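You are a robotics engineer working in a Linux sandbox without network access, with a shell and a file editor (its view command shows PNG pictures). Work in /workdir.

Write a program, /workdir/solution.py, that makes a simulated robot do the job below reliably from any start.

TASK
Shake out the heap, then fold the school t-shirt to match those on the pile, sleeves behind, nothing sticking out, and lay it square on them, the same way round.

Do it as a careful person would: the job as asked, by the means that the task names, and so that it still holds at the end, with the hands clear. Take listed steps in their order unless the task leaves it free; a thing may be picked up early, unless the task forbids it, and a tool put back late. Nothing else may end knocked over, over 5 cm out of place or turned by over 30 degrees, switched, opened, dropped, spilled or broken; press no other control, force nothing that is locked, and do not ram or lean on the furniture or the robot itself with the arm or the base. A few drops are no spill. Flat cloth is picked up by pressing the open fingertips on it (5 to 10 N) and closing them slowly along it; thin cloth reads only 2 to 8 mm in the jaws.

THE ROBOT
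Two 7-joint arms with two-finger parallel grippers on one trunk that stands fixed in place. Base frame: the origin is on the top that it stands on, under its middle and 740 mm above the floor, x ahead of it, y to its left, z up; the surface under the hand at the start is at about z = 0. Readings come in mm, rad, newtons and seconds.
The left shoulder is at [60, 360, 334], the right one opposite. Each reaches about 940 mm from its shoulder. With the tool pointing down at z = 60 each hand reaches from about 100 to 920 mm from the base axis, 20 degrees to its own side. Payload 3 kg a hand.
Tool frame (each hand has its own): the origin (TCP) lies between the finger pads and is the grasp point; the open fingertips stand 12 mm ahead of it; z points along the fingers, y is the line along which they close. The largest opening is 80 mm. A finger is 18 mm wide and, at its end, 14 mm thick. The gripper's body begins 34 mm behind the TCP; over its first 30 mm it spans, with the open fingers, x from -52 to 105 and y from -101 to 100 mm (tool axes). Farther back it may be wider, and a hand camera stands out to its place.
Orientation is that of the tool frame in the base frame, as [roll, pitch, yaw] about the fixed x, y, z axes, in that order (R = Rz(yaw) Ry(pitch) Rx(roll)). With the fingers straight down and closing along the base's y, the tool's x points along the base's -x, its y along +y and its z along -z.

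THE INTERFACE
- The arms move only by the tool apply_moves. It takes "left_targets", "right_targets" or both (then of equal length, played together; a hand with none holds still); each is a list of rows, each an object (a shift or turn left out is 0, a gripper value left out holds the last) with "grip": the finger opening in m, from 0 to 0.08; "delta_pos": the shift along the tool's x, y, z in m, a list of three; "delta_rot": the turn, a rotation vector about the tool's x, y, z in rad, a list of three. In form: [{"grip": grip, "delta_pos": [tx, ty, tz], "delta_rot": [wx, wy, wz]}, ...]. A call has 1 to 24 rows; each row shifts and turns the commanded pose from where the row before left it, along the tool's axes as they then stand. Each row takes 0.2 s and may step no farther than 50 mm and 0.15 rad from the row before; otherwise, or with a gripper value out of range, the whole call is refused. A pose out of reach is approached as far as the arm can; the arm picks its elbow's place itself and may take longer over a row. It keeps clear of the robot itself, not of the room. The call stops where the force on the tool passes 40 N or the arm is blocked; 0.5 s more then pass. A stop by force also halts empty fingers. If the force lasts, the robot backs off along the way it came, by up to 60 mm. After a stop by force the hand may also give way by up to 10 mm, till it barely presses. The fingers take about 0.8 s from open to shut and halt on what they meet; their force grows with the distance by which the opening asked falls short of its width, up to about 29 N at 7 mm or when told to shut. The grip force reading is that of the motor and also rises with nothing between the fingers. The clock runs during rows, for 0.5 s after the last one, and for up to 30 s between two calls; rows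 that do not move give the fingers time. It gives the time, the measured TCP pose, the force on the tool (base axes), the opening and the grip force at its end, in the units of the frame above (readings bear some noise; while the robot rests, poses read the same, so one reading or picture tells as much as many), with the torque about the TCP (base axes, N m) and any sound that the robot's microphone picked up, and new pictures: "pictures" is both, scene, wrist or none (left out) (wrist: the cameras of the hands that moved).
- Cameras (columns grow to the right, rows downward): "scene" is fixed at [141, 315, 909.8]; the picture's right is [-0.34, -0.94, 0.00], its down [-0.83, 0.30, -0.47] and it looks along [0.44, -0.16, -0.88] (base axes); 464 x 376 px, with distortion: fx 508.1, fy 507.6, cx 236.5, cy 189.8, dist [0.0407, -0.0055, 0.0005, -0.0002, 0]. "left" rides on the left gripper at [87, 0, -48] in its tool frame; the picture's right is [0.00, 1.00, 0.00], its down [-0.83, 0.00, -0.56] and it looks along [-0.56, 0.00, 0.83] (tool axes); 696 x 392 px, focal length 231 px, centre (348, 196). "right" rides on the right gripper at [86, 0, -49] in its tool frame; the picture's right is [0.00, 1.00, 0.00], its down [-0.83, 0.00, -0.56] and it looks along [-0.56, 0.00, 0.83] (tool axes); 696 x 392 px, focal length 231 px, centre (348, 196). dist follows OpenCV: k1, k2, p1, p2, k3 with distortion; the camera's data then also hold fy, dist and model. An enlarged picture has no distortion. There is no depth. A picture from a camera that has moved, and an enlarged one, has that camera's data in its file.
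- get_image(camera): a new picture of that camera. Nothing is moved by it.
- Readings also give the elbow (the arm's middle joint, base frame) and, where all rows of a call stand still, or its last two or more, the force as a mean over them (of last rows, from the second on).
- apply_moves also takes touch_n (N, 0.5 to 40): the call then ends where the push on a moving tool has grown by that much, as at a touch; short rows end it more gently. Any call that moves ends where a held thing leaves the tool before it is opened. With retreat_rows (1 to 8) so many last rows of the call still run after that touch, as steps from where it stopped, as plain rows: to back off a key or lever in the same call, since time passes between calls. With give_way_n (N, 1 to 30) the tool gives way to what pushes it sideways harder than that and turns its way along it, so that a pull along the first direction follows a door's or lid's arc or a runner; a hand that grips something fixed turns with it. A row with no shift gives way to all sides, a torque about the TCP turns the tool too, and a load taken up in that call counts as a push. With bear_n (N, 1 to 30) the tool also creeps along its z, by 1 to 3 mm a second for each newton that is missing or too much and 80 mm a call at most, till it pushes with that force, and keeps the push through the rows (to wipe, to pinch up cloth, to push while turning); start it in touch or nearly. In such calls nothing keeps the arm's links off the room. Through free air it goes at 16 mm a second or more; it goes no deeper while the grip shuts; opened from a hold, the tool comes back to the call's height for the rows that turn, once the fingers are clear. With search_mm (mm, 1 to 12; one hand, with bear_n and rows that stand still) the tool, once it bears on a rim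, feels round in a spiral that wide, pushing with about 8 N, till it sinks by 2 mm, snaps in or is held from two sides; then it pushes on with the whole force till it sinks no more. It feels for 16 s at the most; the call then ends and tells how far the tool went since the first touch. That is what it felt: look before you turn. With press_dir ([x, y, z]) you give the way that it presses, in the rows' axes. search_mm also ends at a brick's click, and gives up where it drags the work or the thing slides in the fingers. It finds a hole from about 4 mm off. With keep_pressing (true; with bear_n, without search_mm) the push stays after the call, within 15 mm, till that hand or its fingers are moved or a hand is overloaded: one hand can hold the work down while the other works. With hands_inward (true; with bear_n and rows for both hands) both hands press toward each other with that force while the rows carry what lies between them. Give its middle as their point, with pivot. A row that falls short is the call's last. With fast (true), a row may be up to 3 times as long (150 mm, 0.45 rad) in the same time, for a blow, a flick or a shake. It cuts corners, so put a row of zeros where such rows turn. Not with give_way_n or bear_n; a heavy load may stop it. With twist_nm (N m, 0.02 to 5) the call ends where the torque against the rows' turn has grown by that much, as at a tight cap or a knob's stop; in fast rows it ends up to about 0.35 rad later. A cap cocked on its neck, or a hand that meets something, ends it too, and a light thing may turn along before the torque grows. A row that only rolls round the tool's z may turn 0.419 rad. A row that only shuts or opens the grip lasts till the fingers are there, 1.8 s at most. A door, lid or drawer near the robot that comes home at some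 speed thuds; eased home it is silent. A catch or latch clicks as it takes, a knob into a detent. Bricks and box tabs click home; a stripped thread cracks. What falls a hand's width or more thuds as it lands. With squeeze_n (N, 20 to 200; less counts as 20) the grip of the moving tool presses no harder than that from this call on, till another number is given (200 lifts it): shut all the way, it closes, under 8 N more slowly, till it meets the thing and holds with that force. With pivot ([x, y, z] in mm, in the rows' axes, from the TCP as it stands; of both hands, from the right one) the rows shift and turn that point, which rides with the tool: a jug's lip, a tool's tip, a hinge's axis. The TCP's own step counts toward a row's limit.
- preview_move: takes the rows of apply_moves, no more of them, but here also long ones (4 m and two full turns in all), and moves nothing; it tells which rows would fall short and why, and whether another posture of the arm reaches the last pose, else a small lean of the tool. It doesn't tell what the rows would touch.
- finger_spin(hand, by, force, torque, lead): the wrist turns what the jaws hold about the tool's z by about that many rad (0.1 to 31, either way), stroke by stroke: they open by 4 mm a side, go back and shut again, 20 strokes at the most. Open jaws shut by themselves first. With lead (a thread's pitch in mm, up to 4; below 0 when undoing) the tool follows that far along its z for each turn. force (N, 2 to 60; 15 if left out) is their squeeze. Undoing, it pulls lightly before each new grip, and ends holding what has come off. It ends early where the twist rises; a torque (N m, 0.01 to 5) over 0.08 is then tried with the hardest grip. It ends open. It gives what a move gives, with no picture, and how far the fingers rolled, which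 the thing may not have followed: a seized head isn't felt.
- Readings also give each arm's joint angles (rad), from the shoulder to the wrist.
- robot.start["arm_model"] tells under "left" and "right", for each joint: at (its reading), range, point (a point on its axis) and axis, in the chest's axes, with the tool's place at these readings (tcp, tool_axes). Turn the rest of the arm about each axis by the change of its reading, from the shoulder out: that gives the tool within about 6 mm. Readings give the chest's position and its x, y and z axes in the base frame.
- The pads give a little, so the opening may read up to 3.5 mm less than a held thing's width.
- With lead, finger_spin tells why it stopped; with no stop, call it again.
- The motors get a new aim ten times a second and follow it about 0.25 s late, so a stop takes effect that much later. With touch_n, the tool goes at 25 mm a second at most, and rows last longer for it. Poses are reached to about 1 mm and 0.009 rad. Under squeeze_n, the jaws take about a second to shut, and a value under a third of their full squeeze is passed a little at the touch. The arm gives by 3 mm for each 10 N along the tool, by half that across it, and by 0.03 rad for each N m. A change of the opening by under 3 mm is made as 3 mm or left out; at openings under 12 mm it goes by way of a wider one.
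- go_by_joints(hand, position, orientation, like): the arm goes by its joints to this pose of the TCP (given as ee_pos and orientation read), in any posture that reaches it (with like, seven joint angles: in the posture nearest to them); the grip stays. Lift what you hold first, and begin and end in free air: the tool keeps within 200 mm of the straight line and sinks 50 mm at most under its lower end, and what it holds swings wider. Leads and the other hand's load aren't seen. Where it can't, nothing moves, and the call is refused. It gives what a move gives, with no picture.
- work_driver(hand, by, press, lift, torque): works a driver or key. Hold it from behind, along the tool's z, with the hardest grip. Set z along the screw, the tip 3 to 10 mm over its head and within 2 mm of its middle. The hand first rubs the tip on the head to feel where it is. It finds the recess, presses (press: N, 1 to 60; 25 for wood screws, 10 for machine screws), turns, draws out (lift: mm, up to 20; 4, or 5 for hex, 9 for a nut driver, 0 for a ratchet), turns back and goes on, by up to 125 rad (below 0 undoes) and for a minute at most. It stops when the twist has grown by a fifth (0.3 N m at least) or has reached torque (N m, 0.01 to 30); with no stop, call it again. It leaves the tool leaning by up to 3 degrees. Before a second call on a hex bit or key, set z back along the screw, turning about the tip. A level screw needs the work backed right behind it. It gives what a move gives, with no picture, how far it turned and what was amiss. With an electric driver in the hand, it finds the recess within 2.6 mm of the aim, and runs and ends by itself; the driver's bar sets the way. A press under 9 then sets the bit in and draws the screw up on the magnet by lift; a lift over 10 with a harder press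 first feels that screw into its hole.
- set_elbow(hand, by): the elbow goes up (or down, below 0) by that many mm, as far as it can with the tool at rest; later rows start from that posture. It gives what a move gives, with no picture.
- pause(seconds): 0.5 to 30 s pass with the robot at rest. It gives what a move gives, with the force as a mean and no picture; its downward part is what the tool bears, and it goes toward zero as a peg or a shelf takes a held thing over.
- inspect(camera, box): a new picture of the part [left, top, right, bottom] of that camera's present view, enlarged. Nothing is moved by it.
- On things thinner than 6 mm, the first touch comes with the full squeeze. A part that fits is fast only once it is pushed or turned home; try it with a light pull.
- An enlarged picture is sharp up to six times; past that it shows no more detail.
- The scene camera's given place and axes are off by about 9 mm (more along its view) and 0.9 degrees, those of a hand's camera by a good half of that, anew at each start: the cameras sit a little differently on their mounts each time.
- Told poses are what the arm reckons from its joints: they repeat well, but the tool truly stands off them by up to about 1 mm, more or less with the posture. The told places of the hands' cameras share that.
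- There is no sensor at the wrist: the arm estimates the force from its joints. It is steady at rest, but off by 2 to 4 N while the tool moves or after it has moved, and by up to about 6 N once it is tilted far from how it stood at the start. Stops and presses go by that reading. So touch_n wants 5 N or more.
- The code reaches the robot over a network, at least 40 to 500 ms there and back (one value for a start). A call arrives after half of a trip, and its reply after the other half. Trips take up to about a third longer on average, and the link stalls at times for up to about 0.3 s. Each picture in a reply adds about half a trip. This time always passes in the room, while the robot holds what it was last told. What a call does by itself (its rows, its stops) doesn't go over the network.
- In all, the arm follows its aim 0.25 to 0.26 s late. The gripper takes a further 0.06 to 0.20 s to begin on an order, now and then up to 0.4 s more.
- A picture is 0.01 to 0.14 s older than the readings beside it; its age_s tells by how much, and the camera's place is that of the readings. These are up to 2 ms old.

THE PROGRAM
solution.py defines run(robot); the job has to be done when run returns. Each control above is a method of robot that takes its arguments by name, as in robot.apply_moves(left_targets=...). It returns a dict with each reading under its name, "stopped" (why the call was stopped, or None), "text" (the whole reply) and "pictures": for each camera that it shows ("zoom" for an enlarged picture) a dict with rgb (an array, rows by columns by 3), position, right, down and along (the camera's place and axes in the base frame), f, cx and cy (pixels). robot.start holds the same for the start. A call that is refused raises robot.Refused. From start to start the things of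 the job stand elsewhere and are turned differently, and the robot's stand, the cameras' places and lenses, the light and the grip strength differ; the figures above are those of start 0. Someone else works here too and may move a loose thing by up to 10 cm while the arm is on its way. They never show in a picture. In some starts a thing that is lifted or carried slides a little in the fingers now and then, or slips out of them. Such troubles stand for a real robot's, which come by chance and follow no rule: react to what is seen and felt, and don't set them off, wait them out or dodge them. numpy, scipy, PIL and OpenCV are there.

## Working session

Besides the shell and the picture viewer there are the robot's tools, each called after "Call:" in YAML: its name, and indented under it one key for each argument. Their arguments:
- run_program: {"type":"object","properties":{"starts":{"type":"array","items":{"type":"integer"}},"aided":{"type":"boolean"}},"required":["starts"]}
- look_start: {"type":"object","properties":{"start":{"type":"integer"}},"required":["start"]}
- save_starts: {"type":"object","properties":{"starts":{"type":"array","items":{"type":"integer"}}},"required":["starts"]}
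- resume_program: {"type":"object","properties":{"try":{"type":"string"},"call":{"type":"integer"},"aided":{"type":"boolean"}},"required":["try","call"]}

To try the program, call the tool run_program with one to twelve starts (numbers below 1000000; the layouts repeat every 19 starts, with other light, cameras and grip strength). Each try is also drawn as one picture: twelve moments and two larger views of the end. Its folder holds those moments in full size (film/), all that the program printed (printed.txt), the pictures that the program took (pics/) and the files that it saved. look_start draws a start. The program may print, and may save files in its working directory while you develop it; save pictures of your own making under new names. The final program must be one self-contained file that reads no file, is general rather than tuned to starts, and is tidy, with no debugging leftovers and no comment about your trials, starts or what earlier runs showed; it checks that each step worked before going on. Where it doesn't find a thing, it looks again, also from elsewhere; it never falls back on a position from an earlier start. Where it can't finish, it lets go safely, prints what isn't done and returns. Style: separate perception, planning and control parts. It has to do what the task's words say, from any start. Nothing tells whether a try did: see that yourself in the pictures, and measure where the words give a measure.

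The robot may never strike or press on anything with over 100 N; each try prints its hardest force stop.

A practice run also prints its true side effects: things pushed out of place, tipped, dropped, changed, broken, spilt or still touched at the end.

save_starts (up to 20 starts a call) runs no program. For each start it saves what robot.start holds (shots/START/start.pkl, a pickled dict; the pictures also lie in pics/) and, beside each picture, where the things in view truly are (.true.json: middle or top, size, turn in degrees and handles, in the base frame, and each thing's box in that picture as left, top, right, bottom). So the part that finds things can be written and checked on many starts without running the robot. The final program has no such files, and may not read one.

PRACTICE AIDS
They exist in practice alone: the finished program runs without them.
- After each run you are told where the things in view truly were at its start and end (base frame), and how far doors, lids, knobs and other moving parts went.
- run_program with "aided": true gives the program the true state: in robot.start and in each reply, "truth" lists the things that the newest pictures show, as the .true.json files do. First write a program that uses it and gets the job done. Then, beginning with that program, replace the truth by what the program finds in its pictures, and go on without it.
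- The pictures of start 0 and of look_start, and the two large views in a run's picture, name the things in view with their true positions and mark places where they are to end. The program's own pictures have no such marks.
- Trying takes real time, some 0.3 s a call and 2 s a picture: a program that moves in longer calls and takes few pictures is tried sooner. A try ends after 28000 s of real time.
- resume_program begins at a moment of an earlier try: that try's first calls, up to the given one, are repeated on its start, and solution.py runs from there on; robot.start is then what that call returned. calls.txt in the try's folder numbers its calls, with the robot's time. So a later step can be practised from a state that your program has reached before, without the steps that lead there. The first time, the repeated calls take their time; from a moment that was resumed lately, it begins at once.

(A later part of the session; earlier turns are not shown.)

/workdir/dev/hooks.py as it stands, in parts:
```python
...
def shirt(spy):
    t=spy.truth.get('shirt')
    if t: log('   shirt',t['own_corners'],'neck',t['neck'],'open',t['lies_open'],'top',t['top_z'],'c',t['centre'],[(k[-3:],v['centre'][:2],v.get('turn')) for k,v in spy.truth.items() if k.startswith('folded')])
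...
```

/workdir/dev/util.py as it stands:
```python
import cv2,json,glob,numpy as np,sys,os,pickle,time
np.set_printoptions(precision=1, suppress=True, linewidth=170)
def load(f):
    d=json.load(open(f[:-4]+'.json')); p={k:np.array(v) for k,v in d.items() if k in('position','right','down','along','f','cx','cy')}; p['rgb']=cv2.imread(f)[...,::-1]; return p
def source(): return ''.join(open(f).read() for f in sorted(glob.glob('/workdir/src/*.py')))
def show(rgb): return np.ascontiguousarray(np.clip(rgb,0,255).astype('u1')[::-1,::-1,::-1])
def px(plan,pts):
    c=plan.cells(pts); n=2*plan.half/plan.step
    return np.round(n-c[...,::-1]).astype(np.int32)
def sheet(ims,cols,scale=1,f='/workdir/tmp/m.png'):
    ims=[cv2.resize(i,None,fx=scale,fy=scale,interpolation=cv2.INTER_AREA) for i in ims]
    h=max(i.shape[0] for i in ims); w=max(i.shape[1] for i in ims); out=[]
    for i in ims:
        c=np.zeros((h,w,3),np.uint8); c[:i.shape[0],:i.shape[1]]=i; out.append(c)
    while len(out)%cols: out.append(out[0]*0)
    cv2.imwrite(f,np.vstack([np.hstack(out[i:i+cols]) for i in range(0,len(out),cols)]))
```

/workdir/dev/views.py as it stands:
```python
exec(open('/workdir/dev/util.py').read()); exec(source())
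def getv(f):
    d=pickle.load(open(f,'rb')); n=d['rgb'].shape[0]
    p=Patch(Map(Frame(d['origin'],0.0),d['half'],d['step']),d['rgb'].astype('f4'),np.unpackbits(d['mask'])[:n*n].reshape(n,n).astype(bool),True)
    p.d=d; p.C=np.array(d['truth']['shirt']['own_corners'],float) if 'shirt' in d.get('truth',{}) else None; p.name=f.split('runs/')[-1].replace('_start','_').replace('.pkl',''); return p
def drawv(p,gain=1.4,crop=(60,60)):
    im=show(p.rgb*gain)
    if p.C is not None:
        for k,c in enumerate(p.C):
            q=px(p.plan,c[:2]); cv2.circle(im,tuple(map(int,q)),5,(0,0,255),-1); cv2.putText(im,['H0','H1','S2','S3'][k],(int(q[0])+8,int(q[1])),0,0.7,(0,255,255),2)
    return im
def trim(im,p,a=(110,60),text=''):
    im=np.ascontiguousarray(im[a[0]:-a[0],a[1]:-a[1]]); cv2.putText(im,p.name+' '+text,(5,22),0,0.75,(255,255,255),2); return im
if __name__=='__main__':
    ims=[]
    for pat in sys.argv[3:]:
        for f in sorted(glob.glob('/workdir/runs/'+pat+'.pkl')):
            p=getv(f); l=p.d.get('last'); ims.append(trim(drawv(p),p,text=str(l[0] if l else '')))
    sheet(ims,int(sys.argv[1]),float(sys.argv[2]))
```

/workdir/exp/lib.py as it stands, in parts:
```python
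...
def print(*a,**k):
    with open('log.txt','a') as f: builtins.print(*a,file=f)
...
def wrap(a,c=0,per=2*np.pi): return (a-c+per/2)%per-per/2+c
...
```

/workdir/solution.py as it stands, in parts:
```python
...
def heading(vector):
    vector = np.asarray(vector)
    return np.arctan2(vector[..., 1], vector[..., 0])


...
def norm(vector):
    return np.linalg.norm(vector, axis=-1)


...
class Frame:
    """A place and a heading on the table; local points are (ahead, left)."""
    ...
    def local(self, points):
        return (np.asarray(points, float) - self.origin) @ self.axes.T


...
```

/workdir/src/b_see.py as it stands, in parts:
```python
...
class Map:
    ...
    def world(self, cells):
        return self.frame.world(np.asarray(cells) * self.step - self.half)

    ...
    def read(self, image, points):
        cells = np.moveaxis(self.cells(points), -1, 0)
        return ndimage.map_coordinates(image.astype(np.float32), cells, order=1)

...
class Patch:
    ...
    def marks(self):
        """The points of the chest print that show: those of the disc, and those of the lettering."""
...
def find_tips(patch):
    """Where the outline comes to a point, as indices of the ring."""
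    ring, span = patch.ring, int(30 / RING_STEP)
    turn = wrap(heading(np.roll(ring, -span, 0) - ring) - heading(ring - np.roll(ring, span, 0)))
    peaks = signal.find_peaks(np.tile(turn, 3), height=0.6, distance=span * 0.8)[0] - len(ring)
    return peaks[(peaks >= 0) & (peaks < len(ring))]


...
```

View /workdir/tmp/m.png

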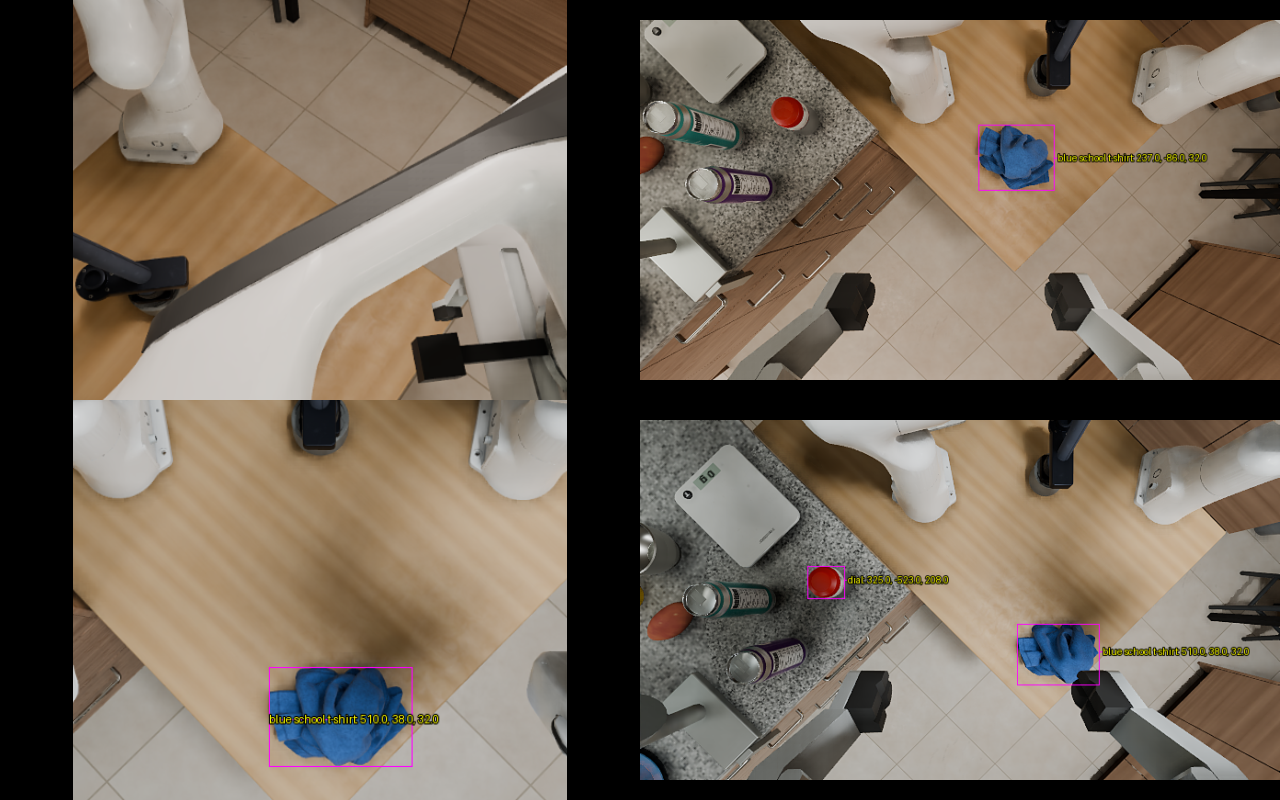

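```bash
cd /workdir; cat > src/c_read.py <<'E'


def farthest_pair(patch):
    ring = patch.ring[::2]
    spans = norm(ring[:, None] - ring)
    return ring[list(np.unravel_index(spans.argmax(), spans.shape))]


def find_sleeves(patch):
    """The sleeve tips of a shirt that lies in a triangle, or None.

    Of the triangle's sides, only the one along the shoulders bulges outward.
    """
    ring = patch.ring
    tips = find_tips(patch)
    if len(tips) < 3 or patch.area < 65000:
        return None
    corners = max(itertools.combinations(tips, 3), key=lambda three: cv2.contourArea(ring[list(three)].astype(np.float32)))
    sides = []
    for first, last in zip(corners, np.roll(corners, -1)):
        stretch = np.roll(ring, -first, 0)[:(last - first) % len(ring)]
        bulge = -Frame(ring[first], heading(ring[last] - ring[first])).local(stretch)[:, 1].mean()
        sides.append((bulge, norm(ring[last] - ring[first]), ring[[first, last]]))
    bulge, length, ends = max(sides, key=lambda side: side[0])
    return ends if bulge > 25 and length > 370 and min(side[1] for side in sides) > 250 else None


@dataclass
class Shirt:
    """A shirt seen from its hem: the frame lies in the middle of the hem and points away from the collar."""
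    patch: Patch
    hem: Frame
    width: float

    def __post_init__(self):
        self.outline = self.hem.local(self.patch.ring)
        self.length = -self.outline[:, 0].min()

    def reach(self, side, back):
        """How far the cloth reaches to one side (+1 is left), at these distances from the hem."""
        near = np.abs(self.outline[:, 0] + np.asarray(back, float)[..., None]) < 4
        return np.where(near, side * self.outline[:, 1], 0).max(-1)

    def corner(self, side):
        """The point of the outline that is nearest to a corner of the hem."""
        return self.outline[norm(self.outline - [0, side * self.width / 2]).argmin()]

    def sleeve(self, side):
        """The outer tip of a sleeve."""
        upper = self.outline[self.outline[:, 0] < -0.62 * self.length]
        return upper[(upper @ [-0.45, side]).argmax()] if len(upper) else self.corner(side)

    def neck(self):
        """How far to the left of the frame's axis the collar lies."""
        slopes = [self.outline[(self.outline @ [-1, 0.12 * side]).argmax(), 1] for side in (1, -1)]
        return np.mean(slopes) if 90 < slopes[0] - slopes[1] < 150 else 0.0

    def face(self):
        """+1 if the front is up, -1 if it is down, 0 if the view doesn't tell."""
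        disc, letters = (len(points) * self.patch.plan.step ** 2 for points in self.patch.marks())
        if letters > 250:
            return 1
        return -1 if disc > 400 or self.length > FLAT_LENGTH else 0

    def is_flat(self):
        sides = all(self.reach(side, self.length - 45) > 100 and side * self.sleeve(side)[1] > self.width / 2 + 12
                    and norm(self.corner(side) - [0, side * self.width / 2]) < 28 for side in (1, -1))
        return sides and self.length > FLAT_LENGTH and abs(self.neck()) < 22


FLAT_LENGTH = 375.0


def fit_hem(patch, frame, width):
    """Fit the hem and the side seams next to it, from a first guess; gives the misfit and the shirt."""
    depth = ndimage.distance_transform_edt(patch.mask) - ndimage.distance_transform_edt(~patch.mask)
    shape = np.array([(0, y) for y in np.linspace(-0.38, 0.38, 9)]
                     + [(-back, y) for back in np.linspace(40, 190, 6) for y in (-0.5, 0.5)])

    def misfit(values):
        points = Frame(values[:2], values[2]).world(shape * [1, values[3]])
        return patch.plan.read(depth, points) * patch.plan.step

    fit = optimize.least_squares(misfit, [*frame.origin, frame.angle, width], loss="soft_l1", f_scale=3,
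                                 x_scale=[1, 1, 0.005, 1], max_nfev=30)
    return np.abs(fit.fun).mean(), Shirt(patch, Frame(fit.x[:2], wrap(fit.x[2])), fit.x[3])


def find_shirt(patch):
    """The shirt, if its hem lies out at full width, else None."""
    fits = []
    for right, left in itertools.permutations(patch.ring[find_tips(patch)], 2):
        frame = Frame((right + left) / 2, heading(left - right) - np.pi / 2)
        if 250 < norm(left - right) < 360 and frame.local(patch.centre)[0] < -110:
            fits.append(fit_hem(patch, frame, norm(left - right)))
    fits = [(misfit, shirt) for misfit, shirt in fits if misfit < 5 and 285 < shirt.width < 345]
    return min(fits, key=lambda fit: fit[0])[1] if fits else None
E
cat > tmp/t3.py <<'E'
exec(open('/workdir/dev/views.py').read().split("if __name__")[0])
for f in sorted(glob.glob('/workdir/runs/025_start*/v0[1-8].pkl')):
    p=getv(f); t=time.time(); s=find_shirt(p); sl=find_sleeves(p); fp=farthest_pair(p)
    def who(q): d=norm(p.C[:,:2]-q); return ['H0','H1','S2','S3'][d.argmin()]+f'{d.min():.0f}'
    out=f"{p.name} {(p.d['last'] or [''])[0]} A{p.area/1000:.0f} far{norm(fp[0]-fp[1]):.0f} {[who(q) for q in fp]}"
    if s: out+=f" HEM w{s.width:.0f} L{s.length:.0f} face{s.face()} flat{s.is_flat()} neck{s.neck():.0f} {[who(s.hem.world(s.corner(k))) for k in (1,-1)]} {[s.sleeve(k).round() for k in (1,-1)]}"
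    elif sl is not None: out+=f" TRI {[who(q) for q in sl]}"
    print(out.replace("'",""))
E
python3 tmp/t3.py
```

```text
025_0/v01 rand A56 far468 [S220, S323]
025_0/v02 SS A106 far506 [S212, H018] HEM w314 L321 face1 flatFalse neck0 [H19, H017] [array([-314.,  249.]), array([-308., -244.])]
025_0/v03 HH A134 far505 [S25, H06] HEM w310 L398 face-1 flatTrue neck-5 [H010, H19] [array([-311.,  244.]), array([-318., -237.])]
025_0/v04 rand A48 far472 [S217, S311]
025_0/v05 SS A98 far499 [H114, S36] HEM w311 L310 face0 flatFalse neck0 [H114, H017] [array([-273.,  194.]), array([-308., -248.])]
025_0/v06 HH A136 far506 [S26, H012] HEM w304 L429 face-1 flatTrue neck0 [H010, H111] [array([-359.,  197.]), array([-328., -243.])]
025_0/v07 rand A58 far500 [S228, H012]
025_0/v08 far A103 far495 [S212, H011] TRI [S317, S210]
025_10/v01 rand A48 far401 [S2209, H18]
025_10/v02 far A88 far449 [S2197, H08] TRI [H189, S311]
025_10/v03 one A63 far511 [S222, H06]
025_10/v04 trouble A63 far473 [S29, H07]
025_10/v05 trouble A63 far481 [S212, H07]
025_10/v06 HS A104 far513 [S29, H010] TRI [S39, S212]
025_10/v07 SS A101 far503 [S215, H03] HEM w339 L-344 face0 flatFalse neck0 [H01, H1128] [array([353.,  16.]), array([ 344., -153.])]
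025_10/v08 HH A128 far536 [S2139, H06] HEM w295 L401 face-1 flatTrue neck0 [H08, H124] [array([-273.,  208.]), array([-398., -197.])]
025_12/v01 trouble A31 far253 [S216, S334]
025_12/v02 rand A57 far465 [S226, S328]
025_13/v01 rand A56 far496 [S220, H01]
025_2/v01 trouble A29 far246 [S214, S335]
025_2/v02 rand A58 far433 [S223, S324]
025_3/v01 rand A55 far454 [S272, S32]
025_3/v02 one A50 far466 [S224, H047]
025_3/v03 one A55 far481 [S220, H016]
025_3/v04 one A56 far471 [S220, S346]
025_3/v05 one A59 far492 [S318, S211]
025_3/v06 one A51 far501 [H014, S210]
025_3/v07 one A54 far476 [H039, S214]
025_3/v08 one A58 far490 [H013, S214]
025_4/v01 rand A57 far500 [S215, H014]
025_4/v02 far A96 far527 [S217, H010] TRI [S38, S220]
025_4/v03 one A53 far488 [H015, S238]
025_4/v04 one A65 far492 [H029, S221]
025_4/v05 one A58 far502 [H010, S258]
025_4/v06 trouble A56 far463 [H013, S243]
025_4/v07 one A61 far500 [H011, S236]
025_4/v08 far A93 far520 [H014, S28] HEM w344 L-384 face1 flatFalse neck0 [S2196, H1179] [array([405.,  57.]), array([384., -49.])]
025_5/v01 trouble A29 far246 [S218, S323]
025_5/v02 rand A46 far453 [S268, S310]
025_5/v03 SS A102 far497 [H15, S314] HEM w313 L309 face1 flatFalse neck0 [H12, H07] [array([-259.,  244.]), array([-300., -245.])]
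025_5/v04 HH A124 far476 [H121, S311] HEM w309 L397 face-1 flatTrue neck11 [H014, H118] [array([-300.,  214.]), array([-279., -222.])]
025_5/v05 HH A139 far505 [H114, S311] HEM w313 L432 face-1 flatTrue neck-4 [H021, H112] [array([-338.,  231.]), array([-353., -191.])]
025_5/v06 rand A46 far431 [H05, S268]
025_5/v07 trouble A47 far436 [H07, S268]
025_5/v08 rand A70 far505 [S23, H01]
025_6/v01 trouble A30 far247 [S217, S330]
025_6/v02 trouble A30 far248 [S218, S330]
025_6/v03 rand A46 far449 [S238, S317]
025_7/v01 rand A54 far444 [H0107, S3110]
025_8/v01 rand A58 far460 [S310, H15]
025_8/v02 one A56 far497 [H011, S29]
025_8/v03 one A63 far475 [S290, H013]
025_8/v04 one A61 far483 [S286, H010]
025_8/v05 one A66 far494 [S28, H08]
025_8/v06 one A68 far494 [S28, H08]
025_8/v07 one A67 far490 [S27, H021]
025_8/v08 one A62 far458 [S2116, H024]
025_9/v01 rand A63 far419 [H163, S3120]
025_9/v02 trouble A63 far407 [H148, S310]
025_9/v03 one A59 far494 [S25, S321]
025_9/v04 SS A110 far512 [H18, S314] HEM w315 L333 face1 flatFalse neck0 [H19, H08] [array([-322.,  237.]), array([-319., -253.])]
025_9/v05 HH A128 far496 [H123, S36] HEM w312 L401 face-1 flatTrue neck0 [H014, H116] [array([-311.,  238.]), array([-294., -200.])]
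025_9/v06 HH A129 far482 [S27, H017] HEM w313 L405 face-1 flatTrue neck-8 [H015, H123] [array([-331.,  187.]), array([-305., -209.])]
025_9/v07 HS A103 far528 [S211, H011] TRI [S318, S213]
025_9/v08 SS A100 far505 [S221, H08] HEM w308 L-305 face0 flatFalse neck0 [H05, H157] [array([369.,  -4.]), array([ 318., -239.])]
```

```bash
cd /workdir; sed -i 's/cells, order=1)$/cells, order=1, mode="nearest")/' src/b_see.py; python3 tmp/t3.py | grep -E "HEM|TRI|SS|HH" | cut -c1-150; python3 - <<'E'
import json,glob
for k in range(19):
    for f in glob.glob(f'/workdir/shots/{k}/pics/*.true.json'):
        d=json.load(open(f)); d=d if isinstance(d,list) else d.get('things',d)
        t=[x for x in d if 'own_corners' in x]
        if t: print(k,t[0]['centre'],end='; '); break
E
grep -h ROOM runs/025_start*/log.txt | cut -c1-260
```

```text
025_0/v02 SS A106 far506 [S212, H018] HEM w314 L321 face1 flatFalse neck0 [H19, H017] [array([-314.,  249.]), array([-308., -244.])]
025_0/v03 HH A134 far505 [S25, H06] HEM w310 L398 face-1 flatTrue neck-5 [H010, H19] [array([-311.,  244.]), array([-318., -237.])]
025_0/v05 SS A98 far499 [H114, S36] HEM w311 L310 face0 flatFalse neck0 [H114, H017] [array([-273.,  194.]), array([-308., -248.])]
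025_0/v06 HH A136 far506 [S26, H012] HEM w304 L429 face-1 flatTrue neck0 [H010, H111] [array([-359.,  197.]), array([-328., -243.])]
025_0/v08 far A103 far495 [S212, H011] TRI [S317, S210]
025_10/v02 far A88 far449 [S2197, H08] TRI [H189, S311]
025_10/v06 HS A104 far513 [S29, H010] TRI [S39, S212]
025_10/v07 SS A101 far503 [S215, H03] HEM w305 L317 face0 flatFalse neck0 [H112, H01] [array([-311.,  242.]), array([-295., -247.])]
025_10/v08 HH A128 far536 [S2139, H06] HEM w295 L401 face-1 flatTrue neck0 [H08, H124] [array([-273.,  208.]), array([-398., -197.])]
025_4/v02 far A96 far527 [S217, H010] TRI [S38, S220]
025_4/v08 far A93 far520 [H014, S28] TRI [S25, S315]
025_5/v03 SS A102 far497 [H15, S314] HEM w313 L309 face1 flatFalse neck0 [H12, H07] [array([-259.,  244.]), array([-300., -245.])]
025_5/v04 HH A124 far476 [H121, S311] HEM w309 L397 face-1 flatTrue neck11 [H014, H118] [array([-300.,  214.]), array([-279., -222.])]
025_5/v05 HH A139 far505 [H114, S311] HEM w313 L432 face-1 flatTrue neck-4 [H021, H112] [array([-338.,  231.]), array([-353., -191.])]
025_9/v04 SS A110 far512 [H18, S314] HEM w315 L333 face1 flatFalse neck0 [H19, H08] [array([-322.,  237.]), array([-319., -253.])]
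025_9/v05 HH A128 far496 [H123, S36] HEM w312 L401 face-1 flatTrue neck0 [H014, H116] [array([-311.,  238.]), array([-294., -200.])]
025_9/v06 HH A129 far482 [S27, H017] HEM w313 L405 face-1 flatTrue neck-8 [H015, H123] [array([-331.,  187.]), array([-305., -209.])]
025_9/v07 HS A103 far528 [S211, H011] TRI [S318, S213]
025_9/v08 SS A100 far505 [S221, H08] HEM w308 L301 face0 flatFalse neck0 [H14, H013] [array([-290.,  253.]), array([-277., -249.])]
0 [548.0, 330.0, 32.0]; 1 [237.0, -86.0, 32.0]; 2 [411.0, 501.0, 32.0]; 3 [470.0, 476.0, 32.0]; 4 [471.0, 475.0, 32.0]; 5 [471.0, 402.0, 32.0]; 6 [551.0, 421.0, 32.0]; 7 [474.0, 452.0, 32.0]; 8 [502.0, 271.0, 32.0]; 9 [543.0, 378.0, 32.0]; 10 [490.0, 439.0, 32.0]; 11 [510.0, 38.0, 32.0]; 12 [495.0, 309.0, 32.0]; 13 [479.0, 456.0, 32.0]; 14 [554.0, 362.0, 32.0]; 15 [494.0, 278.0, 32.0]; 16 [557.0, 304.0, 32.0]; 17 [490.0, 254.0, 32.0]; 18 [538.0, 302.0, 32.0]; ROOM [[725.0, 450.0], [-85.0, 450.0], [-85.0, -720.0], [725.0, -720.0]] Box(frame=Frame(origin=array([ 313.6, -463.8]), angle=np.float64(-0.148686946820213)), size=array([213.9, 179.1])) [540.9 337.7]
ROOM [[715.0, 481.0], [-80.0, 481.0], [-80.0, -620.0], [715.0, -620.0]] Box(frame=Frame(origin=array([ 318.1, -332.4]), angle=np.float64(-0.058657854063703496)), size=array([212.1, 179.2])) [489.8 411.3]
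ROOM [[670.0, 390.0], [-150.0, 390.0], [-150.0, -765.0], [670.0, -765.0]] Box(frame=Frame(origin=array([ 293.4, -495.6]), angle=np.float64(-0.1653106646605984)), size=array([215.7, 179.5])) [487.6 314.3]
ROOM [[675.0, 502.0], [-138.0, 509.0], [-148.0, -617.0], [665.0, -624.0]] Box(frame=Frame(origin=array([ 296.7, -356.9]), angle=np.float64(-0.24156615457532737)), size=array([211.4, 178.2])) [483.7 433.6]
ROOM [[662.0, 565.0], [-143.0, 572.0], [-153.0, -558.0], [653.0, -565.0]] Box(frame=Frame(origin=array([ 306. , -312.2]), angle=np.float64(-0.22659972188129984)), size=array([213.9, 178.4])) [400.7 496.9]
ROOM [[675.0, 534.0], [-132.0, 548.0], [-152.0, -569.0], [656.0, -584.0]] Box(frame=Frame(origin=array([ 279.8, -317.2]), angle=np.float64(0.2732607676034964)), size=array([216.6, 179.6])) [468.7 467.4]
ROOM [[665.0, 537.0], [-155.0, 537.0], [-155.0, -570.0], [665.0, -570.0]] Box(frame=Frame(origin=array([ 295.4, -296.5]), angle=np.float64(0.3487644138529826)), size=array([217.1, 179.6])) [462.6 466.5]
ROOM [[715.0, 464.0], [-85.0, 464.0], [-85.0, -665.0], [715.0, -665.0]] Box(frame=Frame(origin=array([ 341.8, -380.9]), angle=np.float64(-0.05253498040150362)), size=array([213.1, 179.4])) [474.9 393.6]
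ROOM [[713.0, 460.0], [-76.0, 467.0], [-86.0, -664.0], [703.0, -671.0]] Box(frame=Frame(origin=array([ 337.8, -404.2]), angle=np.float64(0.2226118545307445)), size=array([210.6, 173.4])) [530.9 391.8]
ROOM [[670.0, 516.0], [-140.0, 516.0], [-140.0, -610.0], [670.0, -610.0]] Box(frame=Frame(origin=array([ 303.8, -314.5]), angle=np.float64(0.12453169290378874)), size=array([216.6, 180.3])) [477.3 445.8]
ROOM [[668.0, 438.0], [-135.0, 445.0], [-146.0, -763.0], [658.0, -770.0]] Box(frame=Frame(origin=array([ 297.3, -492.3]), angle=np.float64(0.4620901740352332)), size=array([213.6, 178.5])) [489.8 275.7]
ROOM [[729.0, 473.0], [-84.0, 480.0], [-94.0, -659.0], [719.0, -666.0]] Box(frame=Frame(origin=array([ 335.9, -361. ]), angle=np.float64(0.0)), size=array([217.9, 180. ])) [529.7 404.4]
```

```bash
cd /workdir; python3 dev/views.py 4 0.62 '025_start0/v0[36]' '025_start10/v08' '025_start5/v0[45]' '025_start9/v0[56]' '025_start9/v04'; cat exp/e9.py | head -40
```

```text
def run(robot):
    b=Bot(robot); V=variant()
    toflat(b)
    o,u,v=frame(b)
    sidefold(b,o,u,v,1); top(b,'o2',(400,0))
    o2,u,v2=o,u,v
    sidefold(b,o,u,v,-1); top(b,'o3',(400,0))
    halffold(b); top(b,'o4',(400,0))
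    c,L,W,u=rect(b,'pack',(300,0)); v=np.array([-u[1],u[0]]); a=np.arctan2(u[1],u[0])
    two,end,kw=[(0,-1,dict(w=60,inside=48,keep=0)),(0,-1,dict(w=70,inside=58,keep=-1,tilt=0.2)),(0,-1,dict(w=66,inside=85,keep=0)),
     (0,1,dict(w=60,inside=48,keep=0)),(0,1,dict(w=70,inside=58,keep=-1,tilt=0.2)),
     (1,-1,dict(w=60,inside=48,keep=0)),(1,-1,dict(w=70,inside=58,keep=-1,tilt=0.2)),(1,-1,dict(w=66,inside=85,keep=0))][V%8]
    e=c+end*u*L/2
    if two:
        g={'left':(e+v*68,-end*u,down(a-np.pi/2)),'right':(e-v*68,-end*u,down(a+np.pi/2))}; ys={'left':68,'right':-68}
        b.go('mid',left=([300,130,200],g['left'][2]),right=([300,-130,200],g['right'][2]))
    else:
        g={'right':(e-(end*u*12 if end<0 else 0),-end*u,down(a+np.pi/2))}; ys={'right':0}
        b.go('mid',right=(P(e,200),g['right'][2]),left=([380,400,230],down(-np.pi/2,-0.3)))
    scoop(b,g,z0=26,steps=7,n=8,**kw); b.show()
    def path(pts): return {h:[([x,ys[h],z],down(np.pi/2*(-1 if h=='left' else 1))) for x,z in pts] for h in g}
    x=b.pose('right')[0][0]
    b.go('lift',**path([(x-end*40,110),(c[0]-end*60,300),(330 if end<0 else 520,300)]),n=3,pictures='both'); b.show(); b.pic('left')
    x=330 if end<0 else 520
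    b.go('lay',**path([(x,215),(x-end*60,175),(x-end*150,105),(x-end*215,36)]),n=2); b.show()
    release(b,list(g),w=60)
    if two: b.go('apart',left=([500,130,250],None),right=([500,-130,250],None))
    top(b,'o5',(420,0))
    c,L,W,u=rect(b,'pack',(430,0))
```

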